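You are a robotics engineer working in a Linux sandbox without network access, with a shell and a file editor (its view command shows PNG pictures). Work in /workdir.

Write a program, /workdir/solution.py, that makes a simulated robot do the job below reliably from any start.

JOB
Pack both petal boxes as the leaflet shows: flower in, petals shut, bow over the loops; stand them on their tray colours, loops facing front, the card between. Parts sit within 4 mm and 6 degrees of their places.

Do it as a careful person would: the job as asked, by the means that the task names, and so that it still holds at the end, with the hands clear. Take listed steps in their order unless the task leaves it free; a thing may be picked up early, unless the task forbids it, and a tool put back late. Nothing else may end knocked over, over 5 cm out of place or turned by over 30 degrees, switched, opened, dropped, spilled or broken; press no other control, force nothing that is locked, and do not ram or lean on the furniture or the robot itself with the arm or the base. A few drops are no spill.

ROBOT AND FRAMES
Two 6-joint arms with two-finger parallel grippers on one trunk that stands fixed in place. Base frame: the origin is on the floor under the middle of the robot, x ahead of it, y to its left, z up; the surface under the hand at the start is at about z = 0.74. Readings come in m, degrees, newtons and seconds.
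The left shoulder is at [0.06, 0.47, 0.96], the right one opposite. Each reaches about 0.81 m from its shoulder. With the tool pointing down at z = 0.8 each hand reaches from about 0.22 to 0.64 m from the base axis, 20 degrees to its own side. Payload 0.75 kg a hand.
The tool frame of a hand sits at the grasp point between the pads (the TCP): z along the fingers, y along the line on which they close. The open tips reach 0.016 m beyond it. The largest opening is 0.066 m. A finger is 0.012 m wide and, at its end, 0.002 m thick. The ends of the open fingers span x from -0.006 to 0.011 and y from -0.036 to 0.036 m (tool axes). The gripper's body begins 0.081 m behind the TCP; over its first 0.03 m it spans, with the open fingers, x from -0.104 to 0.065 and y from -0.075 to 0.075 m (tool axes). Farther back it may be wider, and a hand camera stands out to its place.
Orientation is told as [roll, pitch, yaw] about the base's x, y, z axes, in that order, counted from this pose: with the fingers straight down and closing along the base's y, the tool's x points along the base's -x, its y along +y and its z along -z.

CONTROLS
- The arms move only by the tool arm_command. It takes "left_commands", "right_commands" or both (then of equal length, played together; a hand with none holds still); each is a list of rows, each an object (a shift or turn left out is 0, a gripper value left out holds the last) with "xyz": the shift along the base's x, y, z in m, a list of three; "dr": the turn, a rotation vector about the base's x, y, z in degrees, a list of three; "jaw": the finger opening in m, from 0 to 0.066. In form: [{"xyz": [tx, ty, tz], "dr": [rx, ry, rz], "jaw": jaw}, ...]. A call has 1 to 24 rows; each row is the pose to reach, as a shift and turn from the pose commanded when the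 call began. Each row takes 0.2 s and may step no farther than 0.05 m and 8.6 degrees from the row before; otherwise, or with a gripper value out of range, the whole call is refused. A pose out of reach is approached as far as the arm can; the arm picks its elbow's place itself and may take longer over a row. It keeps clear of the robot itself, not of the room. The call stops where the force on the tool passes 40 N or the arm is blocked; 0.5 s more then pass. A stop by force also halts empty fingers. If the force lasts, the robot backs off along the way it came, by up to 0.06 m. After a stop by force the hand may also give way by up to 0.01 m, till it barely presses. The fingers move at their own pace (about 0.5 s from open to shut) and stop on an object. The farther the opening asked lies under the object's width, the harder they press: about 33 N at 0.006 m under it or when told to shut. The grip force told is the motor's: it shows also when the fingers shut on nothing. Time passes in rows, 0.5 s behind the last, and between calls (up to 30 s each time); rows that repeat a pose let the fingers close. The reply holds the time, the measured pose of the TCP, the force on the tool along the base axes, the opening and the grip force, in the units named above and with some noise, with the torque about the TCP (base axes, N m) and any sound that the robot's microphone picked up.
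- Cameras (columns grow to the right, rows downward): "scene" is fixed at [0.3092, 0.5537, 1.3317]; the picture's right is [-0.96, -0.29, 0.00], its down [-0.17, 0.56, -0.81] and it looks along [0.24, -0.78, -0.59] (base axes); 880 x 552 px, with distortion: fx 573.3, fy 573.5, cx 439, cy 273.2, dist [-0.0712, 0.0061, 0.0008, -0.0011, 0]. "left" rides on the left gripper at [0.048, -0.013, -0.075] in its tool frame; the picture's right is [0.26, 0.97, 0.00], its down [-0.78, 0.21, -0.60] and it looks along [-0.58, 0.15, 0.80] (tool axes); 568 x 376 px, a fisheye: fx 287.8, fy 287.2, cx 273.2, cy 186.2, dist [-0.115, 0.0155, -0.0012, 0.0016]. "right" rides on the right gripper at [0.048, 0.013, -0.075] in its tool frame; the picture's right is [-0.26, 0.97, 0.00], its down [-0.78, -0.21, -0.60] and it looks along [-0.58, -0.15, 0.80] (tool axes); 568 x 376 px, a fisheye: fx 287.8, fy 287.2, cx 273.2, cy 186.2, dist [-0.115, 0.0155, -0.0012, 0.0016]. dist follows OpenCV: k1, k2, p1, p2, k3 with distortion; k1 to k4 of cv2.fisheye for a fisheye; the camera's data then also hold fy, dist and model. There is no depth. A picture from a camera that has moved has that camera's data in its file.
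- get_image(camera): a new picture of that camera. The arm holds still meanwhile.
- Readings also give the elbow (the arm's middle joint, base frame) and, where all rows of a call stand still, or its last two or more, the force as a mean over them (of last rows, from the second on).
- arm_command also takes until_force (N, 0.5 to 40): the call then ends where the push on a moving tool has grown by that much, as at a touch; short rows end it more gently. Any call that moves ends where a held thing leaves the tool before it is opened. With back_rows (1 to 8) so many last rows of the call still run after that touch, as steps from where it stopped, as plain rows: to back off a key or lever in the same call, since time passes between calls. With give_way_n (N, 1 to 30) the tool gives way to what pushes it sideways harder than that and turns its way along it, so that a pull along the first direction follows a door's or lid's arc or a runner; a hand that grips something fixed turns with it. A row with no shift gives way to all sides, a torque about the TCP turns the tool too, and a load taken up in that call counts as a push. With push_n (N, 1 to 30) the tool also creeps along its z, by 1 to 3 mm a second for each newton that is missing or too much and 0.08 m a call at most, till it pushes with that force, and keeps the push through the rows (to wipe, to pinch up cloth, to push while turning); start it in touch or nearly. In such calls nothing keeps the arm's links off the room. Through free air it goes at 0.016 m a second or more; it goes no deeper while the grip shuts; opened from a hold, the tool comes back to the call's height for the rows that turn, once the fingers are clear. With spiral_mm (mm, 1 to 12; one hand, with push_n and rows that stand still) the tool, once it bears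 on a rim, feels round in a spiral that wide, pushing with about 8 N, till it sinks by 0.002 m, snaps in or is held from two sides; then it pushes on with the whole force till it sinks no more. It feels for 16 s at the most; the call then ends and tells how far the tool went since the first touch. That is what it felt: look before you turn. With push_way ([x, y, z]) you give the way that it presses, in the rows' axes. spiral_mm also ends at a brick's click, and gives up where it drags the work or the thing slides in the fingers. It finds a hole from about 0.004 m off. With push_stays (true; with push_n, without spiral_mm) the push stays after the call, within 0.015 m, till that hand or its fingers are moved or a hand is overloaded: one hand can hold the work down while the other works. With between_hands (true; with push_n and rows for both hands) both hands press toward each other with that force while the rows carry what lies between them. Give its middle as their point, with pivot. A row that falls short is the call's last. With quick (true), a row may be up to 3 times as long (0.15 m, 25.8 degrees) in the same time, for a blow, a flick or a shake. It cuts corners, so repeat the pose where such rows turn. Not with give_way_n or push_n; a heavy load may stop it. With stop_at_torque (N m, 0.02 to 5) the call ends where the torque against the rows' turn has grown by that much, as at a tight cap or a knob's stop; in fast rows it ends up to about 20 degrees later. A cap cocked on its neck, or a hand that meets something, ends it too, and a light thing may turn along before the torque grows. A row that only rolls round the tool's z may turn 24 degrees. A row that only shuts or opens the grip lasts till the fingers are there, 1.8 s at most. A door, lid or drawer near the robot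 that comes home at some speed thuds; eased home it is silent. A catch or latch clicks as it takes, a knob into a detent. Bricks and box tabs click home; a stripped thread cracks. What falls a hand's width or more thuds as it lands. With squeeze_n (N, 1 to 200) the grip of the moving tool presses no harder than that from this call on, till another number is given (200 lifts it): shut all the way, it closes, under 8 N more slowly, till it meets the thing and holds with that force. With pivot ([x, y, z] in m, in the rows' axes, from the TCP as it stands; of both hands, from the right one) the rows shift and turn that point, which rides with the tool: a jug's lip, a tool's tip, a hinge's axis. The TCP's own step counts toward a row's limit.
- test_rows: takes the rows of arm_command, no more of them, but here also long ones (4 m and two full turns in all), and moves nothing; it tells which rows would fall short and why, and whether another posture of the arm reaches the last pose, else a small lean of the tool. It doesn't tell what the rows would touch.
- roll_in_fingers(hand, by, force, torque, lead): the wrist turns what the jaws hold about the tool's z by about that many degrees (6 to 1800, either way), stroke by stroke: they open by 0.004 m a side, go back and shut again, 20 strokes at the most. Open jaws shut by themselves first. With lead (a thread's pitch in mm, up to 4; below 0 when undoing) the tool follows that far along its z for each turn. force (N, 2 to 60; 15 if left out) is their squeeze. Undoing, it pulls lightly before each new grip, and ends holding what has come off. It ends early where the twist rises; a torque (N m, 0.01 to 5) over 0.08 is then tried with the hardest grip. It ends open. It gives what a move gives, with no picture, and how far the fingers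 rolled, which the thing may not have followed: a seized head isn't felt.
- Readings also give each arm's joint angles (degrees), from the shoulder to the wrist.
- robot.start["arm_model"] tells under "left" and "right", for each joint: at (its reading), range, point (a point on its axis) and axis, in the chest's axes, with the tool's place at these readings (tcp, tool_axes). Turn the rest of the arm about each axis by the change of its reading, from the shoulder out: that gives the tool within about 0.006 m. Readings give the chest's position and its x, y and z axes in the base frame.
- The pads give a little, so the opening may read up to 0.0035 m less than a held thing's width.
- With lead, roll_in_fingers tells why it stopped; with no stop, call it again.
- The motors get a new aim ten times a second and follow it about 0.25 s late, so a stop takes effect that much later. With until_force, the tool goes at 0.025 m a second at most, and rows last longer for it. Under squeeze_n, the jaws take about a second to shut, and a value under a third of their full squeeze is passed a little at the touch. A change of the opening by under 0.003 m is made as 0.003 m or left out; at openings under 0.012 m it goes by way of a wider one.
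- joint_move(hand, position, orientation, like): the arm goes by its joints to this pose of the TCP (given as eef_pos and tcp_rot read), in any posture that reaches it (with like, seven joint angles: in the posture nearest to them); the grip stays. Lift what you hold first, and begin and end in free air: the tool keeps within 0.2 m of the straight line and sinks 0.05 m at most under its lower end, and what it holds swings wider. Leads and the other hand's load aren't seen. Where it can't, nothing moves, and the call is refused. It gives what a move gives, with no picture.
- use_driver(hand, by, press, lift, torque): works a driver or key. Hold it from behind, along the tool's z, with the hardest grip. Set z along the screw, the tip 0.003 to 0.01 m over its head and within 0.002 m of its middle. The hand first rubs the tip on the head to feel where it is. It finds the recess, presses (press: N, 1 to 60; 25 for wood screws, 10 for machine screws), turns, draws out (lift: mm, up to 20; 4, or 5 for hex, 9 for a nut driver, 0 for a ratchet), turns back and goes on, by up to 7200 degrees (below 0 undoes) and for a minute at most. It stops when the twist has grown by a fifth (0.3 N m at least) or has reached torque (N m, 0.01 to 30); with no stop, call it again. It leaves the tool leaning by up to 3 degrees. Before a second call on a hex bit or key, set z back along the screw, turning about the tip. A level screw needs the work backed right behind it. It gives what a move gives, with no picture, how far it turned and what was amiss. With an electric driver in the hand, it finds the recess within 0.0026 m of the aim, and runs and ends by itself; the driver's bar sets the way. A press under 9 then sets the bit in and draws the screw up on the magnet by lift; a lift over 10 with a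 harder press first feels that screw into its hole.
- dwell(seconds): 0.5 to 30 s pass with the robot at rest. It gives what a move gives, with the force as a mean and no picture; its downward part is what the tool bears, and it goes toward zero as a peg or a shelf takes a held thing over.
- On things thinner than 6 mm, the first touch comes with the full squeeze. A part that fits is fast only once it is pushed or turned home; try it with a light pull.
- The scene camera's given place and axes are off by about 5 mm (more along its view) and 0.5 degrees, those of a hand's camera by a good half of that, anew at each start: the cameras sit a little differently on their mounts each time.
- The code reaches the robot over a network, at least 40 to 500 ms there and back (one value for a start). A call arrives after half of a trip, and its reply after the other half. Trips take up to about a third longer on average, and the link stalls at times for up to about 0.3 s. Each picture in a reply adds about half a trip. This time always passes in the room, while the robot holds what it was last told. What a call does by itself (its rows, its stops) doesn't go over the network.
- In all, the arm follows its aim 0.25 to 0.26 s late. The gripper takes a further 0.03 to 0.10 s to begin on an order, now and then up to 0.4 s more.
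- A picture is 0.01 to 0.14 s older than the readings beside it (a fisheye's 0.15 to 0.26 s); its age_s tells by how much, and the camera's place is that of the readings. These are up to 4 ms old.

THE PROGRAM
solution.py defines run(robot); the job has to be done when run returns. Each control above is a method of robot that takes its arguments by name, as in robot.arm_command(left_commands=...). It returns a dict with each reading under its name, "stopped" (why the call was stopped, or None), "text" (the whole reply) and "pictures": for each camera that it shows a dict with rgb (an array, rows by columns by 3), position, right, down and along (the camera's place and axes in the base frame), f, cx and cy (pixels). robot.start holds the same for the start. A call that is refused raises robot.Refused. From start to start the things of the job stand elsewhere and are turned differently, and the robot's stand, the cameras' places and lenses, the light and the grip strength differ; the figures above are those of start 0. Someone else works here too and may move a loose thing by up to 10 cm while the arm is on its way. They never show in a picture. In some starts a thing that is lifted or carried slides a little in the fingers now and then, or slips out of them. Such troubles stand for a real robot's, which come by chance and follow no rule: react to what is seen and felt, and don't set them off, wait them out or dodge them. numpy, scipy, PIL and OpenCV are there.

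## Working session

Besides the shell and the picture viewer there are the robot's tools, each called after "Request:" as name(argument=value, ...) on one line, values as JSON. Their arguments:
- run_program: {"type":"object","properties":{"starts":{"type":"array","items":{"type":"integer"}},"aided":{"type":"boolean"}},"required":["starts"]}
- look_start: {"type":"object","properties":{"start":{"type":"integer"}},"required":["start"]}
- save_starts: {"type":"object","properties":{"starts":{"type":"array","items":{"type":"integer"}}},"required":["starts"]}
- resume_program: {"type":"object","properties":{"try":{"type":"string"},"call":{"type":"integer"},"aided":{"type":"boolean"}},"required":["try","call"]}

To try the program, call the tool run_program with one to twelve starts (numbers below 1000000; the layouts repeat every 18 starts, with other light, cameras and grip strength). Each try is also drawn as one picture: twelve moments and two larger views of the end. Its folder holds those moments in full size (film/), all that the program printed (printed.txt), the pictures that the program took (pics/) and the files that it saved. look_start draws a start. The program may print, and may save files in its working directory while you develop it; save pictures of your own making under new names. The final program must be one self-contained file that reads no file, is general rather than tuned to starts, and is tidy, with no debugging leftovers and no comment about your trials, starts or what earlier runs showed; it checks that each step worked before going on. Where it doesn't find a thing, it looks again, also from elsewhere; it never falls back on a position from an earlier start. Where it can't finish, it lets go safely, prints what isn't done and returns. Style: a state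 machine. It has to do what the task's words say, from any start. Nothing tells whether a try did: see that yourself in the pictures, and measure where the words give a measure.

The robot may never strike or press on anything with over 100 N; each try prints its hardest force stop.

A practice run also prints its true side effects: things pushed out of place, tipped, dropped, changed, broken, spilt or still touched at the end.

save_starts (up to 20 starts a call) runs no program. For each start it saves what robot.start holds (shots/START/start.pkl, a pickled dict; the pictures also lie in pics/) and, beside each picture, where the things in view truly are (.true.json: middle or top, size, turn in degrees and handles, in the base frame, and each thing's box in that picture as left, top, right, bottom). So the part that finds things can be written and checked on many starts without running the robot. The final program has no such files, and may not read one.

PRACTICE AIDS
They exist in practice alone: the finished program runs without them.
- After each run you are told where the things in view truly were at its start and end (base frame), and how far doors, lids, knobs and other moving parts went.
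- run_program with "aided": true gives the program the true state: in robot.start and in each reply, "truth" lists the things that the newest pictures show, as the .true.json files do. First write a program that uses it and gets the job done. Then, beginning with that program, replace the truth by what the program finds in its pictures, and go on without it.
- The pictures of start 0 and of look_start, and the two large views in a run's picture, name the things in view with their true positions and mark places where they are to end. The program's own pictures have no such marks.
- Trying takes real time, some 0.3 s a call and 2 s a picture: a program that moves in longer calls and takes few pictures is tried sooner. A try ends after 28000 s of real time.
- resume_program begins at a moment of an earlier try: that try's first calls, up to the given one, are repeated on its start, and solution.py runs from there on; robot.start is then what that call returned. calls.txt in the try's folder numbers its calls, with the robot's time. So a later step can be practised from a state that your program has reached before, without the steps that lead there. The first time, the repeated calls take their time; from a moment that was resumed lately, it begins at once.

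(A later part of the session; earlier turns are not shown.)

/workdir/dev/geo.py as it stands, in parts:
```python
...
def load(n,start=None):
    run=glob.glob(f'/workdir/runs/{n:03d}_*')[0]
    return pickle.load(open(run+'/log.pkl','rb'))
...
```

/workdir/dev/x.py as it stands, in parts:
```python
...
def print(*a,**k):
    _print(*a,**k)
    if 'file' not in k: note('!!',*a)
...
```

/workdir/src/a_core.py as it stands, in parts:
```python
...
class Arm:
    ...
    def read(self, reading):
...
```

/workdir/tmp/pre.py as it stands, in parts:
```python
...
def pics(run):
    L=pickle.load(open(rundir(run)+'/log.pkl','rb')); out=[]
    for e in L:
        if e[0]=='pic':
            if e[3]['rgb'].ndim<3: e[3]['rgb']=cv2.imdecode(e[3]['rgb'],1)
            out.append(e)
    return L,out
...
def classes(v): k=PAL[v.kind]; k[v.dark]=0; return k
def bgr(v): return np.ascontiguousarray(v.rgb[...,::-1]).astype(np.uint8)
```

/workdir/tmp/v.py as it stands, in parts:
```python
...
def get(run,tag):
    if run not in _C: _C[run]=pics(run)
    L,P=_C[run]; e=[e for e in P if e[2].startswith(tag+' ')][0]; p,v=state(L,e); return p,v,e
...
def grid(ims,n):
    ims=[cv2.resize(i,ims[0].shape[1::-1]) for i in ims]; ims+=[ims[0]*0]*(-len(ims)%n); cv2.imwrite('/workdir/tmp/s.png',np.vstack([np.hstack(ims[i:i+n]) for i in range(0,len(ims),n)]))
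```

```bash
cd /workdir; sed -n 72,402p src/b_vision.py
```

```text
class View:
    """A picture whose pixels are sorted by colour."""

    def __init__(self, camera, picture, lens, arm=None, wood=None):
        self.camera, self.lens = camera, lens
        self.q, self.width = (arm.q, arm.width) if arm else (None, None)
        self.told = np.array(picture["position"]), squared(np.transpose([picture[k] for k in ("right", "down", "along")]))
        self.rgb = cv2.GaussianBlur(picture["rgb"].astype(np.float32), (0, 0), 0.7)
        log = np.log(self.rgb + 4)
        colour = np.stack([log[..., 0] - log[..., 1], log[..., 2] - log[..., 1], log[..., 1]], -1)
        X, few = on_level(self.told, lens.grid[::4, ::4]), colour[::4, ::4]
        table = ((X[..., 0] > 0.22) & (X[..., 0] < 0.68) & (np.abs(X[..., 1]) < 0.6) & (few[..., 2] > 4)
                 & (few[..., 0] > 0.08) & (few[..., 1] < -0.24) & (few[..., 1] > -0.55))
        self.wood = np.median(few[table], 0) if table.sum() > 300 or wood is None else wood
        self.hue, self.light = colour[..., :2] - self.wood[:2], colour[..., 2] - self.wood[2]
        glare = (self.rgb > 248).astype(np.float32)     # an overexposed channel gives only a bound
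        miss, bias = self.hue[:, :, None] - np.float32(list(HUES.values())), glare[..., 1:2] - glare[..., ::2]
        self.kind = (np.where(miss * bias[:, :, None] > 0, 0.25 * miss, miss) ** 2).sum(-1).argmin(-1)
        pale = np.isin(self.kind, [HUE_INDEX[name] for name in ("grey", "pink", "green")])
        self.dark = solid((self.light < -0.62) & pale | (self.light < -1.2) & (self.kind != HUE_INDEX["bow"]) | (self.light < -2))

    def grooves(self):
        return cv2.morphologyEx(self.light.astype(np.float32), cv2.MORPH_BLACKHAT, np.ones((13, 13), np.uint8)) > 0.55

    def mask(self, *names):
        if names == ("slot",):
            return self.grooves()
        return np.isin(self.kind, [HUE_INDEX[name] for name in names]) & ~self.dark

    def refine(self, points, normals):
        """Move edge points to where the colour is halfway between its two sides."""
        colours = sample(self.rgb, points[:, None] + normals[:, None] * np.linspace(-2.5, 2.5, 11)[:, None])
        change = colours[:, :1] - colours[:, -1:]
        share = np.clip(((colours - colours[:, -1:]) * change).sum(-1) / ((change * change).sum(-1) + 1e-6), 0, 1)
        return points + normals * ((share[:, 1:] + share[:, :-1]).sum(1) / 4 - 2.5)[:, None]

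    def normals(self, points, tangents, pose):
        uv = self.lens.project(points, pose)
        along = self.lens.project(points + 0.01 * tangents, pose) - uv
        return uv, along[:, ::-1] * [1, -1] / (np.linalg.norm(along, axis=1, keepdims=True) + 1e-12)

    def draw(self, quads, pose, zoom=1):
        image = np.zeros(np.multiply(self.dark.shape, zoom), np.uint8)
        for quad in np.round((self.lens.project(quads, pose) * zoom + (zoom - 1) / 2) * 8).astype(np.int32):
            cv2.fillConvexPoly(image, quad, 255, 8, 3)
        return image

    def match(self, shape, pose, mask, reach, hidden, lowest):
        """Pair the outline of a shape, above the lowest height, with edges of the mask up to reach pixels away.

        Gives the indices of the shape's points, the edge points, the normals, the number of points in sight
        and the number of points on the outline.
        """
        quads, points, tangents = shape
        uv, n = self.normals(points, tangents, pose)
        filled = sample(self.draw(quads, pose, 2), (uv[:, None] + n[:, None] * np.array([-2.2, -0.9, 0.9, 2.2])[:, None]) * 2 + 0.5) > 128
        outward, inward = (filled == [1, 1, 0, 0]).all(1), (filled == [0, 0, 1, 1]).all(1)
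        n[inward] *= -1
        index = np.nonzero((outward | inward) & (points[:, 2] > lowest))[0]
        if not len(index):
            return index, uv[:0], n[:0], 0, 0
        uv, n, k = uv[index], n[index], np.arange(-reach - 3, reach + 4.0)
        line = uv[:, None] + n[:, None] * k[:, None]
        inside = sample(mask.astype(np.float32), line)
        clear = sample((~hidden).astype(np.float32), line)
        span = len(k) - 6
        clear = np.min([clear[:, i:i + span] for i in range(7)], 0) > 0.7
        step = clear * sum(inside[:, i:i + span] - inside[:, i + 4:i + 4 + span] for i in range(3)) / 3
        best = (step - 0.3 * np.abs(k[3:-3]) / reach).argmax(1)
        good = step[np.arange(len(best)), best] > 0.6
        edge = self.refine(uv + n * k[3:-3][best][:, None], n)
        return index[good], edge[good], n[good], int((good | clear[:, reach]).sum()), len(index)


# ---------------------------------------------------------------- shapes: (quads, edge points, their tangents)

def strip(a, b, across=0):
    """The surface between two polylines."""
    a, b = np.asarray(a, float), np.asarray(b, float)
    points = [(a[:-1] + a[1:]) / 2, (b[:-1] + b[1:]) / 2] + [a + (b - a) * (i + 0.5) / across for i in range(across)]
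    tangents = [a[1:] - a[:-1], b[1:] - b[:-1]] + [b - a] * across
    return np.stack([a[:-1], a[1:], b[1:], b[:-1]], 1), np.vstack(points), np.vstack(tangents)


def joined(shapes):
    return tuple(np.concatenate(part) for part in zip(*shapes))


def placed(shape, p, R):
    return shape[0] @ R.T + p, shape[1] @ R.T + p, shape[2] @ R.T


def outline(corners, per_side):
    corners = np.asarray(corners, float)
    t = np.linspace(0, len(corners), len(corners) * per_side + 1)
    return np.stack([np.interp(t, np.arange(len(corners) + 1), np.append(c, c[0])) for c in corners.T], 1)


def rectangle(half_x, half_y, z, per_side=6):
    return outline([[half_x, half_y, z], [-half_x, half_y, z], [-half_x, -half_y, z], [half_x, -half_y, z]], per_side)


def panel(corners, per_side=10):
    ring = outline(corners, per_side)
    return np.array([corners], float), (ring[1:] + ring[:-1]) / 2, ring[1:] - ring[:-1]


def block(half_x, half_y, low, high, per_side=10):
    a, b = rectangle(half_x, half_y, low, per_side), rectangle(half_x, half_y, high, per_side)
    uprights = strip(a[::per_side], b[::per_side], per_side // 2)
    return np.vstack([uprights[0], b[None, :-1:per_side]]), *joined([uprights, strip(a, b)])[1:]


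CIRCLE = np.array([[np.cos(t), np.sin(t), 0] for t in np.linspace(0, 2 * np.pi, 25)])


def round_shape(*profile):
    """A solid of revolution from (radius, height) in mm."""
    rings = [(CIRCLE * radius + UP * z) / 1000 for radius, z in profile]
    return joined([strip(a, b) for a, b in zip(rings, rings[1:])])


def petal_edge(height, knots, inward, half_width):
    """The edge of a shut petal from its profile in mm; x runs inward from the crease and z up."""
    t = np.linspace(0, 1, 17)
    return np.c_[CubicSpline(knots, inward)(t), PchipInterpolator(knots, half_width)(t), t * height] / 1000


CREASE, FLAT = np.array([0.028, 0, 0.0007]), 72.0      # FLAT: the petals' angle in an unfolded box
SIDE_EDGE = petal_edge(51.8, [0, 0.15, 0.3, 0.45, 0.6, 0.75, 0.88, 0.96, 1], [0, 0, 0.3, 1, 2.6, 5.5, 9.9, 14, 16.7],
                       [26.6, 26.1, 25.7, 24.8, 23.3, 20.1, 15.4, 9.7, 5.5])
LOOP_EDGE = petal_edge(62.9, [0, 0.15, 0.3, 0.45, 0.6, 0.75, 0.88, 1], [0, -0.8, -0.5, 0.8, 4, 10, 18.4, 28.9],
                       [26.5, 26.5, 26.1, 24.7, 21.5, 16, 9.6, 4])
CARDBOARD = 0.55        # half a petal's thickness, as an angle about its crease
RING = np.array([0.0265, 0, 0.0701])
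SIDE_PETAL = strip(SIDE_EDGE, SIDE_EDGE * [1, -1, 1], 5)
LOOP_PETAL = joined([strip(LOOP_EDGE, LOOP_EDGE * [1, -1, 1], 5),
                     strip(RING + CIRCLE[:, ::-1] * 0.0139, RING + CIRCLE[:, ::-1] * 0.0073)])
BOX_FLOOR = (rectangle(0.028, 0.028, 0.0007, 1)[None, :4], np.zeros((0, 3)), np.zeros((0, 3)))


def petal_frame(k, angle):
    """Origin and axes of a petal in its box; petals 0 and 2, on the box's x, carry the loops."""
    return Rz(90 * k) @ CREASE, Rz(90 * k) @ Ry(angle) @ np.diag([-1.0, 1, 1])


def box_shape(angles):
    return joined([placed(SIDE_PETAL if k % 2 else LOOP_PETAL, *petal_frame(k, angles[k])) for k in range(4)] + [BOX_FLOOR])


def bow_shape():
    """The bow's collar runs along its y."""
    parts = [block(0.00825, 0.0205, 0, 0.012, 6)]
    out = (1 - CIRCLE[::2, :1]) / 2
    rise = UP * (0.0065 + 0.0058 * CIRCLE[::2, 1:2] * (0.55 + 0.75 * out))
    near, far = (np.array(a) + out * (np.array(b) - a) + rise
                 for a, b in (([0.009, 0.002, 0], [0.0265, 0.009, 0]), ([0.0055, 0.008, 0], [0.0195, 0.0205, 0])))
    parts += [strip(near * [i, j, 1], far * [i, j, 1], 3) for i in (-1, 1) for j in (-1, 1)]
    knots = [strip(CIRCLE[::3] * 0.0038 + [x, 0, 0.006], np.tile([x, 0, 0.006], (9, 1))) for x in (-0.008, 0.008)]
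    return joined(parts + knots)


def hollow(x, half, floor, rim, eye):
    """As much of the floor of a hollow in the tray as shows from the eye."""
    eye, half = eye - [x, 0, 0], np.array(half)
    seen = eye[:2] + (np.array([-half, half]) - eye[:2]) * (eye[2] - floor) / (eye[2] - rim)
    (x0, y0), (x1, y1) = np.clip(seen, -half, half)
    return panel([[x + a, b, floor] for a, b in ((x0, y0), (x1, y0), (x1, y1), (x0, y1))])


POCKET_AT = {"green": -0.09, "pink": 0.09}      # along the tray's x
POCKET_HALF, POCKET_FLOOR, POCKET_RIM, TRAY_TOP = 0.0297, 0.006, 0.0165, 0.018
TRAY, HOLDER = block(0.1325, 0.041, 0, TRAY_TOP), block(0.05, 0.03, 0, 0.02)
SLOT = panel([[0.036 * i, 0.0015 * j, POCKET_RIM] for i, j in ((1, 1), (-1, 1), (-1, -1), (1, -1))])
CARD_HALF, CARD_HEIGHT = (0.035, 0.0012), 0.05
BOW = bow_shape()
FLOWERS = {"rose": round_shape((10, 1), (16, 7), (18.6, 15), (17, 23), (10, 29), (0, 30)),
           "peony": round_shape((12, 1), (17.6, 7), (16, 13), (9, 19), (0, 20))}


def frame(values):
    """Place and axes of a thing; its values begin with x, y, z, yaw and its lean about the base's x and y."""
    return values[:3], turn([values[4], values[5], 0]) @ Rz(values[3])


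def kind_of(name):
    return "flower" if name in FLOWERS else name.split()[-1]


def sees_slot(tray, eye):
    p, R = frame(tray)
    return np.linalg.norm(eye - p) < 0.26 and abs((eye - p) @ R[:, 1]) < 0.4 * (eye - p)[2]


def looks_of(name, values, eye):
    """The coloured parts of a thing, as {colour: shape}.

    A box's further values are its petals' angles; the card's is the depth to which it is sunk in a slot.
    """
    kind, (p, R) = kind_of(name), frame(values)
    if kind == "tray":
        parts = {colour + " felt": hollow(x, [POCKET_HALF] * 2, POCKET_FLOOR, POCKET_RIM, R.T @ (eye - p))
                 for colour, x in POCKET_AT.items()}
        parts["slot"] = SLOT
    elif kind == "box":
        parts = {name.split()[0]: box_shape(values[6:])}
    elif kind == "card":
        parts = {"grey": block(*CARD_HALF, values[6], CARD_HEIGHT)}
    else:
        parts = {"bow": BOW} if kind == "bow" else {name: FLOWERS[name]}
    return {colour: placed(shape, p, R) for colour, shape in parts.items()}


# ---------------------------------------------------------------- the fingers, seen by their own camera

def finger_edges(width):
    """Points on the outlines of both fingers, their tangents, and a point inside the finger for each."""
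    lines = (([8.79, 0, 15.9], [-1.34, 0, 15.88], np.linspace(0.25, 0.75, 5)),
             ([-1.34, 0, 15.88], [-22.31, 5.33, -48], np.linspace(0.06, 0.6, 16)),
             ([9.07, 1.86, 14.13], [20.41, 23.05, -39.5], np.linspace(0.06, 0.7, 16)))
    side = np.array([0, width / 2, 0])
    points = np.vstack([a + np.subtract(b, a) * t[:, None] for a, b, t in lines]) / 1000 + side
    tangents = np.vstack([np.tile(np.subtract(b, a), (len(t), 1)) for a, b, t in lines]) / 1000
    inner = np.tile(side + [0.004, 0.005, -0.008], (len(points), 1))
    return [np.vstack([part, part * [1, -1, 1]]) for part in (points, tangents, inner)]


def mounted(hand, mount):
    return HAND_CAMERA[hand][0] + mount[:3], turn(mount[3:]) @ HAND_CAMERA[hand][1]


def find_mount(view):
    """How the camera sits on its hand, from the outline of the open fingers."""
    spread = np.array([0.003] * 3 + [0.25] * 3)
    points, tangents, inner = finger_edges(view.width)
    z = np.zeros(6)
    for reach in (25, 20, 12, 8, 5, 3, 3):
        pose = mounted(view.camera, z * spread)
        uv, n = view.normals(points, tangents, pose)
        n *= np.sign(((uv - view.lens.project(inner, pose)) * n).sum(1))[:, None]
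        k = np.arange(-reach - 2, reach + 3.0)
        red = sample(view.rgb[..., 0], uv[:, None] + n[:, None] * k[:, None])
        rise = (red[:, 4:] + red[:, 3:-1] - red[:, 1:-3] - red[:, :-4]) / 2 * (red[:, :-4] < 95)
        good = rise.max(1) > 30
        edge = view.refine(uv + n * k[2:-2][rise.argmax(1)][:, None], n)

        def misses(z):
            return ((view.lens.project(points, mounted(view.camera, z * spread)) - edge) * n).sum(1)[good]
        r = misses(z)
        J = np.transpose([(misses(z + 1e-3 * e) - r) / 1e-3 for e in np.eye(6)])
        w = 1 / (max(reach / 3, 0.7) ** 2 + r * r)
        z = z - np.linalg.solve((J.T * w) @ J + np.eye(6), (J.T * w) @ r + z)
    return z * spread, int((np.abs(r) < 0.7).sum())


# ---------------------------------------------------------------- the gaps between petals, seen from close by

def petal_rim(profile, heights, k, angle, beside):
    """Points, in the box's frame, on that edge of petal k which meets the petal beside it."""
    origin, axes = petal_frame(k, angle)
    return origin + (CubicSpline(profile[:, 2], profile)(heights) * [1, 1 if (beside - k) % 4 == 1 else -1, 1]) @ axes.T


def across(uv, outward):
    """The normals of curves in a picture."""
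    along = np.gradient(uv, axis=-2)
    n = along[..., ::-1] * [1, -1] / np.linalg.norm(along, axis=-1, keepdims=True)
    return n * np.sign((n * outward).sum(-1, keepdims=True))


def brightening(image, uv, normals):
    return sample(image, uv + 1.3 * normals) - sample(image, uv - 1.3 * normals)


def fit_loop_petal(view, pose, colour, box, near, covered):
    """The box's values at which the edges of its near loop petal fit the picture, or None."""
    rims = np.array([petal_rim(LOOP_EDGE, np.linspace(0.018, 0.048, 31), near, 0, k) for k in (1, 3)])
    spread, z = np.r_[0.0015, 0.0015, 0.002, 1.5, np.zeros(6)], np.zeros(10)
    light, bright, petal = view.light.astype(np.float32), view.rgb.sum(-1), view.mask(colour).astype(np.float32)

    def seen(z):
        p, R = frame(box + z * spread)
        return view.lens.project(p + rims @ R.T, pose)
    for reach in (20, 12, 6, 3, 3):
        uv, k = seen(z), np.arange(-reach, reach + 0.1, 0.5)
        n, uv = across(uv, uv - uv[::-1]).reshape(-1, 1, 2), uv.reshape(-1, 1, 2)
        line = uv + n * k[:, None]
        fall = -brightening(bright, line, n) * ((brightening(light, line, n) < -0.3) & (sample(petal, line - 4 * n) > 0.5)
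                                                & (sample(covered, line) == 0))
        good, n = fall.max(1) > 50, n[:, 0]
        edge = view.refine(uv[:, 0] + n * k[fall.argmax(1)][:, None], n)

        def misses(z):
            return ((seen(z).reshape(-1, 2) - edge) * n).sum(1)[good]
        for _ in range(3):
            r = misses(z)
            J = np.transpose([(misses(z + 1e-3 * e) - r) / 1e-3 for e in np.eye(10)])
            w = 0.25 / (max(reach / 5, 0.5) ** 2 + r * r)
            z = z - np.linalg.solve((J.T * w) @ J + np.eye(10), (J.T * w) @ r + z)
    good[good] = np.abs(r) < 1
    return box + z * spread if good.reshape(2, -1).sum(1).min() >= 10 else None


def gauge(view, pose, colour, box):
    """A box's values with its side petals' angles, from the dark gaps beside the near loop petal; or None."""
    near = 0 if (pose[0] - box[:3]) @ frame(box)[1][:, 0] > 0 else 2
    covered = cv2.dilate(solid(view.mask("bow"), 4).astype(np.float32), np.ones((7, 7), np.uint8))
    box = fit_loop_petal(view, pose, colour, box, near, covered)
    if box is None:
        return None
    (p, R), angles = frame(box), np.arange(1.5, 20, 0.1)
    for k in (1, 3):
        rims = np.array([petal_rim(SIDE_EDGE, np.linspace(0.023, 0.041, 19), k, angle, near) for angle in angles])
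        uv = view.lens.project(p + rims @ R.T, pose)
        free, motion = sample(covered, uv) == 0, np.gradient(uv, angles, axis=0)
        n = across(uv, motion)
        rises = np.clip(brightening(view.light.astype(np.float32), uv, n), -0.5, 0.5) * free
        rise = rises.sum(1) / np.maximum(free.sum(1), 8)
        peaks = [i for i in range(1, len(rise)) if rise[i] == rise[max(0, i - 10):i + 11].max() > max(0.07, 0.4 * rise.max())]
        if not peaks:
            return None
        i = peaks[0]
        off, lever = ((view.refine(uv[i], n[i]) - uv[i]) * n[i]).sum(1), (motion[i] * n[i]).sum(1)
        weight = np.maximum(rises[i], 0) ** 2 * lever
        box[6 + k] = angles[i] + (weight @ off) / (weight @ lever) + CARDBOARD
    return box


# ---------------------------------------------------------------- finding things in a picture
```

```bash
cd /workdir; cat tmp/v.py; cat dev/x.py; cat dev/all.py; cat dev/sum.sh; cat mk.sh; nproc; ls runs | tail -12
```

```text
exec(open('/workdir/tmp/pre.py').read())
_C={}
def get(run,tag):
    if run not in _C: _C[run]=pics(run)
    L,P=_C[run]; e=[e for e in P if e[2].startswith(tag+' ')][0]; p,v=state(L,e); return p,v,e
def draw(im,v,n,val,pose,col=(0,0,255)):
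    for s in looks_of(n,val,pose[0]).values():
        m=v.draw(s[0],pose,1)>127; cv2.drawContours(im,cv2.findContours(m.astype(np.uint8),cv2.RETR_LIST,cv2.CHAIN_APPROX_NONE)[0],-1,col,1)
def grid(ims,n):
    ims=[cv2.resize(i,ims[0].shape[1::-1]) for i in ims]; ims+=[ims[0]*0]*(-len(ims)%n); cv2.imwrite('/workdir/tmp/s.png',np.vstack([np.hstack(ims[i:i+n]) for i in range(0,len(ims),n)]))


# ---- development harness
import pickle,traceback,time,sys
np.set_printoptions(precision=2,suppress=True,linewidth=200)
LOG=[]; TRUTH={}; MISS=[]
TN={'green box':'green favour box','pink box':'pink favour box','tray':'wooden favour tray','rose':'yellow wax rose','peony':'purple wax peony','card':'greeting card'}
def _truth(r):
    bows=[t for t in r.get('truth',[]) or [] if t['name']=='ribbon bow']
    for t in r.get('truth',[]) or []:
        if t['name']!='ribbon bow': TRUTH[t['name']]=t
    if len(bows)==2: TRUTH['bow0'],TRUTH['bow1']=bows
    elif bows:
        t=bows[0]; ks=[k for k in TRUTH if k.startswith('bow')]; d=[np.linalg.norm(np.array(TRUTH[k]['centre'])-t['centre']) for k in ks]
        TRUTH[ks[int(np.argmin(d))] if len(ks)==2 or (d and min(d)<0.01) else 'bow%d'%len(ks)]=t
class Spy:
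    def __init__(s,robot):
        s.r=robot; s.start=robot.start; s.Refused=robot.Refused; s.last=robot.start; s.n=0; _truth(robot.start); s.p=None
        LOG.append(('start',{k:v for k,v in robot.start.items() if k!='text'}))
    def __getattr__(s,name):
        f=getattr(s.r,name)
        def call(**kw):
            r=f(**kw); s.n+=1; _truth(r)
            if name=='get_image':
                pic=dict(r['pictures'][kw['camera']]); pic['rgb']=cv2.imencode('.jpg',pic['rgb'],[1,97,cv2.IMWRITE_JPEG_SAMPLING_FACTOR,cv2.IMWRITE_JPEG_SAMPLING_FACTOR_444])[1]
                w=s.p.world; LOG.append(('pic',kw['camera'],'c%d %s'%(s.n,sys._getframe(2).f_code.co_name),pic,{k:v for k,v in s.last.items() if k not in('pictures','text','truth')},dict(TRUTH),(dict(w.at),w.x.copy(),w.P.copy(),dict(s.p.eyes.sightings),set(s.p.eyes.loose),s.p.holding and tuple(s.p.holding[:2])+(tuple(s.p.holding[2]),s.p.holding[3]))))
            elif 'left_eef_pos' in r:
                s.last=r; LOG.append(('move',{k:v for k,v in r.items() if k not in('pictures','text')},name,kw,s.n))
                extra={k:v for k,v in r.items() if k not in s.start and 'allow a turn' not in k and 'mean force' not in k and k not in('truth','stopped')}
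                if extra or r['stopped']: note('  call',s.n,'stopped',r['stopped'],extra)
            return r
        return call
def note(*a): print(*a,file=open('notes.txt','a'))
def tru(n,near=None):
    ts=[t for k,t in TRUTH.items() if k==TN.get(n) or n.endswith('bow') and k.startswith('bow')]
    return None if not ts else ts[0] if near is None else min(ts,key=lambda t:np.linalg.norm(near[:2]-t['centre'][:2]))
def petals(col):
    x=TRUTH[col+' favour box']; out=[None]*4
    for n in ('left','right','front loop','back loop'):
        t=TRUTH.get(f'{col} box {n} petal')
        if t: out[int(round((heading(np.subtract(t['pivot'],x['centre']))-x['yaw'])/90))%4]=t['now']
    return out
def tinfo(n,v):
    t=tru(n,v)
    if t is None: return ''
    return 'true %s yaw %.1f tilt %.1f %s'%(np.round(np.multiply(t['centre'],1e3)).astype(int),t['yaw'],t.get('tilt',0),petals(n.split()[0]) if 'box' in n else '')
def watch(p):
    spy=p.robot; spy.p=p; acc=p.eyes.accept; fit=p.world.fit
    def fit2(view,name,start,reaches):
        f=fit(view,name,start,reaches); v=f.x[p.world.at[name]]
        if sys._getframe(2).f_code.co_name!='take_in' and sys._getframe(3).f_code.co_name!='take_in':
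            note(f'  c{spy.n} {view.camera[0]} {name}: fit {f.fitting*100:.0f} sight {f.in_sight*100:.0f} sur {f.surprise:.0f}',np.round(np.r_[v[:3]*1e3,v[3:]],1),tinfo(name,v))
        return f
    p.world.fit=fit2
    play=p.arms.play
    def play2(plans,free=True,**o):
        r=play(plans,free,**o)
        for h,pl in plans.items(): MISS.append((spy.n,h,free,len(pl),tip_of(p.arms[h].pose)-tip_of(forward(h,pl[-1][0])),p.arms[h].q+p.arms[h].offset-pl[-1][0]))
        return r
    p.arms.play=play2
JOB=[None]
def dump(p,tag):
    d={k:v for k,v in p.__dict__.items() if k not in('robot','arms','eyes','world','last_view','holding')}
    j=JOB[0]; enc=lambda t:(t.state.name,t.colour)
    pickle.dump((d,p.world.at,p.world.x,p.world.P,p.eyes.sightings,p.eyes.loose,p.eyes.wood,{h:(a.command,a.learnt) for h,a in p.arms.arm.items()},dict(TRUTH),p.robot.n,(enc(j.task),[enc(t) for t in j.done]),p.eyes.fallen),open('s%d.pkl'%p.robot.n,'wb'))
    note('== call',p.robot.n,'t %.0f'%p.robot.last['time_s'],'real %.0f'%(time.time()-T0),tag)
def undump(p,fn):
    D=pickle.load(open(fn,'rb'))
    d,p.world.at,p.world.x,p.world.P,p.eyes.sightings,p.eyes.loose,p.eyes.wood,A,T,p.robot.n=D[:10]; p.__dict__.update(d); p.holding=None
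    TRUTH.update(T); p.eyes.uncalibrated=set(); p.eyes.fallen=D[11] if len(D)>11 else set()
    for h in A: p.arms[h].command,p.arms[h].learnt=A[h]; p.arms[h].offset=p.world.offset(h)
    if len(D)>10: dec=lambda t:Task(State[t[0]],t[1]); JOB[0].task=dec(D[10][0]); JOB[0].done=set(map(dec,D[10][1]))
T0=time.time(); _print=print
def print(*a,**k):
    _print(*a,**k)
    if 'file' not in k: note('!!',*a)
def verdict():
    try:
        t=TRUTH['wooden favour tray']; R=Rz(t['yaw']); rel=lambda x,o:np.round((np.subtract(x['centre'],o)@R)[:2]*1e3).astype(int).tolist()
        out=['tray %s %d'%(t['centre'][:2],t['yaw'])]
        for c,f in FLOWER_OF.items():
            b=TRUTH[c+' favour box']; fl=TRUTH[TN[f]]; bw=tru('bow',np.array(b['centre']))
            out.append('%s %s z%d yaw %d tilt %d %s fl %s z%d t%d bow %s z%d y%d t%d'%(c[0],rel(b,t['centre']+R@[POCKET_AT[c],0,0]),b['centre'][2]*1e3-740,wrap(b['yaw']-t['yaw']-90,180),b['tilt'],petals(c),rel(fl,b['centre']),round((fl['centre'][2]-b['centre'][2])*1e3),fl['tilt'],rel(bw,b['centre']),round((bw['centre'][2]-b['centre'][2])*1e3),wrap(bw['yaw']-b['yaw'],180),bw['tilt']))
        k=TRUTH['greeting card']; out.append('card %s z%d y%d t%d'%(rel(k,t['centre']),round(k['centre'][2]*1e3-740),wrap(k['yaw']-t['yaw'],180),k['tilt']))
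        return ' | '.join(out)
    except Exception as e: return repr(e)
def drive(p,until=None,most=5):
    j=JOB[0]
    while j.task.state is not State.END and j.task!=until and sum(j.failures.values())<most:
        t=j.task; j.step(); dump(p,'%s %s -> %s'%(t.state.name,t.colour or '',j.task.state.name))
    p.eyes.view('scene'); note('END',verdict())
def run(robot):
    JOB[0]=Job(Spy(robot)); p=JOB[0].packer; watch(p)
    try: main(p)
    except Exception: note(traceback.format_exc()); _print(traceback.format_exc()[-400:])
    finally: pickle.dump(LOG,open('log.pkl','wb')); pickle.dump(MISS,open('miss.pkl','wb'))
def peek(p,tag,cam='scene'):
    if cam: p.eyes.view(cam)
    t=TRUTH['wooden favour tray']
    note(tag,'t %.0f'%p.robot.last['time_s'],'tray',t['centre'][:2],t['yaw'],*[(c[0],TRUTH[c+' favour box']['yaw'],petals(c)) for c in ('green','pink')])
def petals_as(col,yaw):
    x=TRUTH[col+' favour box']; out=[None]*4
    for n in ('left','right','front loop','back loop'):
        t=TRUTH.get(f'{col} box {n} petal')
        if t: out[int(round((heading(np.subtract(t['pivot'],x['centre']))-yaw)/90))%4]=t['now']
    return out
_sp=Packer.side_petals
def _sp2(p,colour):
    r=_sp(p,colour); v=p.world[colour+' box']; h=p.hand_of(colour)
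    if TRUTH:
        t=TRUTH['wooden favour tray']; b=TRUTH[colour+' favour box']
        note('  G c%d t%.0f'%(p.robot.n,p.robot.last['time_s']),colour[0],np.round(r,1),'true',petals_as(colour,v[3]),'yaw',b['yaw'],'%.1f'%v[3],'tray',t['centre'][:2],t['yaw'],'hand',np.round(p.arms[h].pose[0]*1e3,1),'card',TRUTH.get('greeting card',{}).get('tilt'),'fl',np.round(np.subtract(TRUTH[TN[FLOWER_OF[colour]]]['centre'],b['centre'])[:2]*1e3))
    else: note('  G c%d'%p.robot.n,colour[0],np.round(r,1))
    return r
Packer.side_petals=_sp2
def main(p): drive(p)
#!/bin/bash
# dev/sum.sh RUN : troubles and verdict of each start
for d in /workdir/runs/$1_start*; do echo "=== $(basename $d) $(grep '^== call' $d/notes.txt | tail -1 | cut -c3-40)"; grep -E '^(!!|END|  call|Traceback)' $d/notes.txt | cut -c1-${2:-330} | uniq -c | sed 's/^ *//'; done
#!/bin/bash
# ./mk.sh dev/eN.py -> experiment ; ./mk.sh -> final
cd /workdir
if [ -n "$1" ]; then cat src/*.py dev/x.py "$@" > solution.py; else cat src/*.py > solution.py; fi
python3 -c "import ast;ast.parse(open('solution.py').read())"
2
043_start111
044_start111
045_start111
046_start111
047_start111
048_start111
049_start112
049_start113
049_start114
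049_start115
049_start116
049_start122
```

```bash
cd /workdir; cat tmp/pre.py; dev/sum.sh 049 200; grep -n -B6 -A3 'rose is not where' runs/049_start112/notes.txt | head -50 | cut -c1-220
```

```text
import sys,pickle,time,glob; sys.path.insert(0,'/workdir/dev')
for _f in sorted(glob.glob('/workdir/src/*.py')): exec(compile(open(_f).read(),_f,'exec'))
np.set_printoptions(precision=2,suppress=True,linewidth=200)
from sheet import sheet,rundir
TN={'green box':'green favour box','pink box':'pink favour box','tray':'wooden favour tray','rose':'yellow wax rose','peony':'purple wax peony','card':'greeting card'}
def tru(T,n,near):
    ts=[t for k,t in T.items() if k==TN.get(n) or n.endswith('bow') and k.startswith('bow')]
    return min(ts,key=lambda t:np.linalg.norm(near[:2]-t['centre'][:2])) if ts else None
def terr(T,n,v):
    t=tru(T,n,v)
    if t is None: return '?'
    e=(v[:2]-t['centre'][:2])*1e3
    return '%.0f,%.0f'%tuple(e)+('' if n in FLOWERS else '/%.0f'%wrap(v[3]-t['yaw'],180))
class FakeRobot:
    def __init__(s,start): s.start=start
def crop(v,n,val,pose,size=240,pad=1.35):
    shapes=looks_of(n,val,pose[0]); uv=np.vstack([v.lens.project(s[1],pose) for s in shapes.values()]); c=(uv.min(0)+uv.max(0))/2; r=max(np.ptp(uv,axis=0).max()/2*pad,8); k=size/2/r
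    M=np.array([[k,0,size/2-k*c[0]],[0,k,size/2-k*c[1]]]); im=cv2.warpAffine(np.ascontiguousarray(v.rgb[...,::-1]).astype(np.uint8),M,(size,size),flags=cv2.INTER_CUBIC)
    for s in shapes.values():
        m=cv2.warpAffine(v.draw(s[0],pose,4),np.array([[k/4,0,M[0,2]-k*.375],[0,k/4,M[1,2]-k*.375]]),(size,size))>127
        cv2.drawContours(im,cv2.findContours(m.astype(np.uint8),cv2.RETR_LIST,cv2.CHAIN_APPROX_NONE)[0],-1,(0,0,255),1)
    return im
def pics(run):
    L=pickle.load(open(rundir(run)+'/log.pkl','rb')); out=[]
    for e in L:
        if e[0]=='pic':
            if e[3]['rgb'].ndim<3: e[3]['rgb']=cv2.imdecode(e[3]['rgb'],1)
            out.append(e)
    return L,out
_LENS={}
def state(L,e):
    """a Packer as it was when picture e was taken, and the view"""
    st=dict(L[0][1]); p=Packer(FakeRobot(st)); p.arms.take(e[4]); at,x,P,si,lo,ho=e[6]
    p.world.at,p.world.x,p.world.P,p.eyes.sightings,p.eyes.loose,p.holding=dict(at),x.copy(),P.copy(),dict(si),set(lo),ho
    p.eyes.uncalibrated=set(); p.eyes.lenses=_LENS.setdefault(id(L),{})
    for h in SIDE: p.arms[h].offset=p.world.offset(h)
    return p,p.eyes.view(e[1],e[3])
PAL=np.array([(90,140,190),(150,230,150),(200,170,250),(40,110,20),(110,30,200),(160,30,110),(0,220,230),(0,200,0),(220,220,220)],np.uint8)
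def classes(v): k=PAL[v.kind]; k[v.dark]=0; return k
def bgr(v): return np.ascontiguousarray(v.rgb[...,::-1]).astype(np.uint8)
=== 049_start112  call 137 t 263 real 342 FLOWER green 
5 !! FLOWER: the rose is not where it was
1 END tray [0.327, 0.002] -90 | g [1, 0] z16 yaw -90 tilt 1 [62.0, 64.8, 62.6, 73.8] fl [-105, 38] z-1 t0 bow [-168, 176] z-10 y4 t0 | p [207, -29] z0 yaw 0 tilt 0 [71.4, 72.1, 71.6, 68.0] fl [-76, 100]
=== 049_start113  call 366 t 522 real 815 SHUT  -> RECO
1 !! FLOWER: the peony does not show in its box
1 !! FLOWER: the peony does not show in the fingers
1 !! BOW: the bow does not sit on the green box
2 !! SHUT: the petals do not stay shut
1 END tray [0.323, -0.003] -92 | g [0, 0] z6 yaw -87 tilt 0 [0.6, 6.4, 1.4, 5.3] fl [1, 0] z16 t0 bow [41, -17] z32 y49 t47 | p [0, -1] z6 yaw 86 tilt 0 [0.5, 5.7, 0.2, 4.6] fl [-4, 2] z11 t0 bow [-140,
=== 049_start114  call 397 t 856 real 1182 SURVEY  -> R
1 !! FETCH_TRAY: the tray is not where it was slid
2 !! CARD: the card does not go into its slot
2 !! SURVEY: not found: card
1 END tray [0.334, 0.007] -89 | g [0, 1] z6 yaw 3 tilt 0 [-0.0, 7.6, -0.0, 7.3] fl [-1, 0] z16 t0 bow [0, 1] z64 y0 t4 | p [0, -1] z6 yaw -3 tilt 0 [-0.0, 8.6, -0.0, 7.5] fl [-1, 4] z11 t0 bow [0, 1] z6
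=== 049_start115  call 375 t 732 real 1056 SURVEY  -> R
2 !! CARD: the card does not go into its slot
3 !! SURVEY: not found: card
1 END tray [0.332, -0.002] -91 | g [0, 0] z6 yaw 4 tilt 0 [-0.0, 6.2, -0.0, 3.7] fl [0, 1] z16 t0 bow [0, -1] z64 y0 t4 | p [1, 0] z6 yaw -4 tilt 0 [-0.0, 4.1, -0.0, 5.9] fl [-3, -2] z11 t0 bow [0, 1] z
=== 049_start116  call 397 t 720 real 1048 SURVEY  -> R
1 !! FLOWER: the rose is not where it was
1 !! BOW: the grip on the second bow is 0 mm wide
1 !! BOW: the second bow is not where it was
1 !! CARD: the card does not go into its slot
1 !! SURVEY: not found: card
1 END tray [0.344, -0.003] -96 | g [0, 1] z6 yaw 4 tilt 0 [-0.0, 5.5, -0.0, 5.6] fl [-3, 0] z16 t0 bow [0, 1] z64 y0 t4 | p [0, 0] z6 yaw -4 tilt 0 [-0.0, 5.0, -0.0, 6.2] fl [-3, -2] z11 t0 bow [0, 1] z
=== 049_start122  call 333 t 522 real 730 BOW green -> 
1 !! FLOWER: the rose does not show in its box
2 !! FLOWER: the peony does not show in the fingers
1 !! CLEAR: cannot clear away: peony
1 !! BOW: the bow does not sit on the green box
1 END tray [0.332, 0.0] -91 | g [1, 0] z6 yaw -87 tilt 0 [-0.0, 3.0, 4.8, 11.3] fl [0, 2] z16 t0 bow [4, 0] z82 y2 t61 | p [0, 1] z6 yaw 87 tilt 0 [0.8, 5.4, 1.7, 6.6] fl [-2, 0] z11 t0 bow [-175, 0] z8
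16-  c90 l tray: fit 58 sight 18 sur 0 [331.4  -0.7 740.  -90.7  -0.   -0. ] true [327   2 749] yaw -90.0 tilt 0.0 
17-  c99 l green box: fit 99 sight 68 sur 2 [332.6  89.1 758.7 -90.   -0.    0.1  63.6  66.3  69.1  73.8] true [327  91 756] yaw -90.0 tilt 1.0 [62.0, 64.8, 62.6, 73.8]
18-  c99 l tray: fit 95 sight 100 sur 0 [331.   -0.9 740.  -90.6  -0.    0. ] true [327   2 749] yaw -90.0 tilt 0.0 
19-== call 99 t 194 real 260 SET_OUT green -> FLOWER
20-  c101 l rose: fit 35 sight 100 sur 0 [300.8 523.5 740.    0.   -0.   -0. ] true [365 196 755] yaw 17.0 tilt 0.0 
21-  c101 l rose: fit 26 sight 100 sur 0 [300.4 523.8 740.    0.   -0.   -0. ] true [365 196 755] yaw 17.0 tilt 0.0 
22:!! FLOWER: the rose is not where it was
23-== call 101 t 199 real 266 FLOWER green -> RECOVER
24-== call 105 t 206 real 273 RECOVER  -> SURVEY
25-== call 108 t 210 real 281 SURVEY  -> CLEAR
26-== call 108 t 210 real 281 CLEAR  -> FETCH_TRAY
27-== call 108 t 210 real 281 FETCH_TRAY  -> FLOWER
28-  c110 l rose: fit 30 sight 100 sur 1 [300.2 524.3 740.    0.   -0.   -0. ] true [365 196 755] yaw 17.0 tilt 0.0 
29-  c110 l rose: fit 29 sight 100 sur 1 [299.2 525.4 740.    0.   -0.    0. ] true [365 196 755] yaw 17.0 tilt 0.0 
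30:!! FLOWER: the rose is not where it was
31-== call 110 t 216 real 286 FLOWER green -> RECOVER
32-== call 114 t 222 real 292 RECOVER  -> SURVEY
33-== call 117 t 227 real 300 SURVEY  -> CLEAR
34-== call 117 t 227 real 300 CLEAR  -> FETCH_TRAY
35-== call 117 t 227 real 300 FETCH_TRAY  -> FLOWER
36-  c119 l rose: fit 33 sight 100 sur 0 [301.7 523.  740.    0.   -0.    0. ] true [365 196 755] yaw 17.0 tilt 0.0 
37-  c119 l rose: fit 26 sight 100 sur 0 [301.4 523.2 740.    0.    0.   -0. ] true [365 196 755] yaw 17.0 tilt 0.0 
38:!! FLOWER: the rose is not where it was
39-== call 119 t 232 real 305 FLOWER green -> RECOVER
40-== call 123 t 238 real 311 RECOVER  -> SURVEY
41-== call 126 t 242 real 318 SURVEY  -> CLEAR
42-== call 126 t 242 real 318 CLEAR  -> FETCH_TRAY
43-== call 126 t 242 real 318 FETCH_TRAY  -> FLOWER
44-  c128 l rose: fit 33 sight 100 sur 1 [302.  524.1 740.    0.   -0.    0. ] true [365 196 755] yaw 17.0 tilt 0.0 
45-  c128 l rose: fit 29 sight 100 sur 1 [301.3 524.7 740.    0.   -0.    0. ] true [365 196 755] yaw 17.0 tilt 0.0 
46:!! FLOWER: the rose is not where it was
47-== call 128 t 248 real 323 FLOWER green -> RECOVER
48-== call 132 t 254 real 329 RECOVER  -> SURVEY
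49-== call 135 t 258 real 336 SURVEY  -> CLEAR
50-== call 135 t 258 real 336 CLEAR  -> FETCH_TRAY
51-== call 135 t 258 real 336 FETCH_TRAY  -> FLOWER
52-  c137 l rose: fit 31 sight 100 sur 1 [301.8 524.2 740.    0.   -0.   -0. ] true [365 196 755] yaw 17.0 tilt 0.0 
53-  c137 l rose: fit 27 sight 100 sur 1 [300.6 525.3 740.    0.   -0.   -0. ] true [365 196 755] yaw 17.0 tilt 0.0 
54:!! FLOWER: the rose is not where it was
55-== call 137 t 263 real 342 FLOWER green -> FINISH
56-END tray [0.327, 0.002] -90 | g [1, 0] z16 yaw -90 tilt 1 [62.0, 64.8, 62.6, 73.8] fl [-105, 38] z-1 t0 bow [-168, 176] z-10 y4 t0 | p [207, -29] z0 yaw 0 tilt 0 [71.4, 72.1, 71.6, 68.0] fl [-76, 100] z10 t0 bow [125,
```

```bash
cd /workdir; cat > tmp/a1.py <<'E'
exec(open('/workdir/tmp/v.py').read())
L,P=pics('49:112'); print([e[2] for e in P])
p,v,e=get('49:112','c101'); a=bgr(v)
p,v2,e=get('49:112','c106') if any(e[2].startswith('c106 ') for e in P) else (0,0,0)
grid([bgr(v2),classes(v2),a,classes(v)],2)
E
python3 tmp/a1.py
```

```text
['c3 survey', 'c5 survey', 'c7 survey', 'c9 survey', 'c11 survey', 'c14 survey', 'c16 survey', 'c18 survey', 'c20 survey', 'c23 look', 'c33 look', 'c36 look', 'c46 look', 'c48 look', 'c58 look', 'c60 look', 'c70 look', 'c71 fetch_tray', 'c73 look', 'c81 look', 'c84 look', 'c90 look', 'c99 look', 'c101 look', 'c106 survey', 'c108 survey', 'c110 look', 'c115 survey', 'c117 survey', 'c119 look', 'c124 survey', 'c126 survey', 'c128 look', 'c133 survey', 'c135 survey', 'c137 look', 'c138 drive']
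```

View /workdir/tmp/s.png

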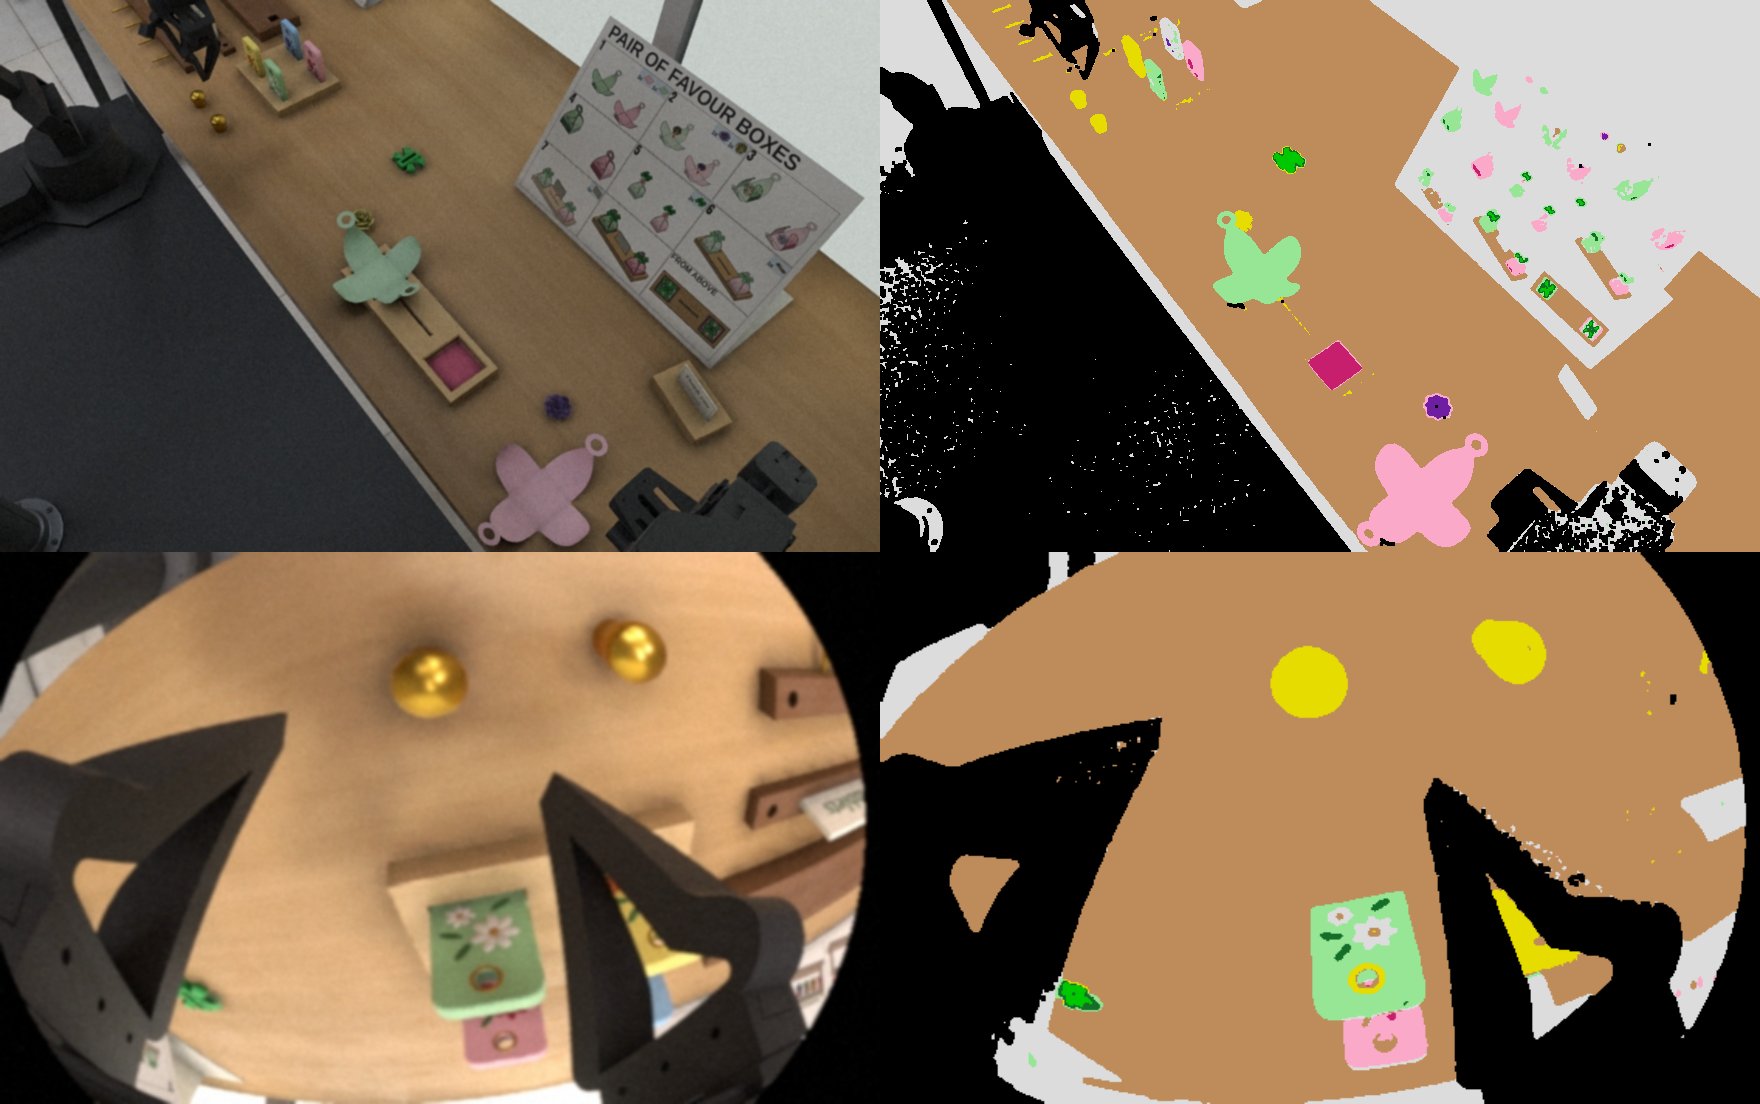

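```bash
cd /workdir; ls shots | tr '\n' ' '; python3 - <<'E'
import json,glob,collections,numpy as np
D=collections.defaultdict(list)
for f in glob.glob('/workdir/shots/*/**/*.true.json',recursive=True):
    j=json.load(open(f)); ts=j if isinstance(j,list) else j.get('things',j)
    for t in ts:
        if 'centre' in t: D[t['name']].append(t['centre'])
for n,v in sorted(D.items()):
    v=np.array(v); print(n,len(v),'x %.2f..%.2f y %.2f..%.2f |y|min %.2f'%(v[:,0].min(),v[:,0].max(),v[:,1].min(),v[:,1].max(),np.abs(v[:,1]).min()))
E
```

```text
0 1 10 11 12 13 14 15 16 17 2 3 4 5 6 7 8 9 card holder 24 x 0.41..0.58 y -0.32..-0.22 |y|min 0.22
green box back loop petal 51 x 0.25..0.49 y -0.24..0.26 |y|min 0.01
green box front loop petal 54 x 0.25..0.47 y -0.20..0.36 |y|min 0.02
green box left petal 54 x 0.25..0.44 y -0.18..0.34 |y|min 0.01
green box right petal 45 x 0.26..0.47 y -0.27..0.28 |y|min 0.00
green favour box 54 x 0.28..0.44 y -0.22..0.31 |y|min 0.00
greeting card 54 x 0.41..0.66 y -0.40..-0.22 |y|min 0.22
pink box back loop petal 51 x 0.25..0.44 y -0.35..-0.04 |y|min 0.04
pink box front loop petal 54 x 0.24..0.52 y -0.39..0.01 |y|min 0.01
pink box left petal 54 x 0.27..0.48 y -0.32..0.03 |y|min 0.03
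pink box right petal 45 x 0.26..0.45 y -0.30..-0.02 |y|min 0.02
pink favour box 54 x 0.29..0.46 y -0.37..-0.01 |y|min 0.01
purple wax peony 54 x 0.22..0.61 y -0.43..-0.04 |y|min 0.04
ribbon bow 108 x 0.24..0.60 y -0.45..0.41 |y|min 0.00
wooden favour tray 54 x 0.47..0.59 y -0.15..0.02 |y|min 0.00
yellow wax rose 54 x 0.25..0.61 y -0.05..0.36 |y|min 0.04
```

```bash
cd /workdir; python3 - <<'E'
import cv2,glob,numpy as np
ims=[]
for s in range(18):
    f=glob.glob(f'/workdir/shots/{s}/**/*scene.png',recursive=True)[0]
    im=cv2.imread(f)[0:300,100:560]; im=np.clip(im*(110/im[150:250,250:350].mean()),0,255).astype(np.uint8); cv2.putText(im,str(s),(5,290),0,0.9,(0,255,255),2); ims.append(cv2.resize(im,(345,225),interpolation=cv2.INTER_AREA))
ims+=[ims[0]*0]*2
cv2.imwrite('/workdir/tmp/s.png',np.vstack([np.hstack(ims[i:i+5]) for i in range(0,20,5)]))
E
```

```text
(no output)
```

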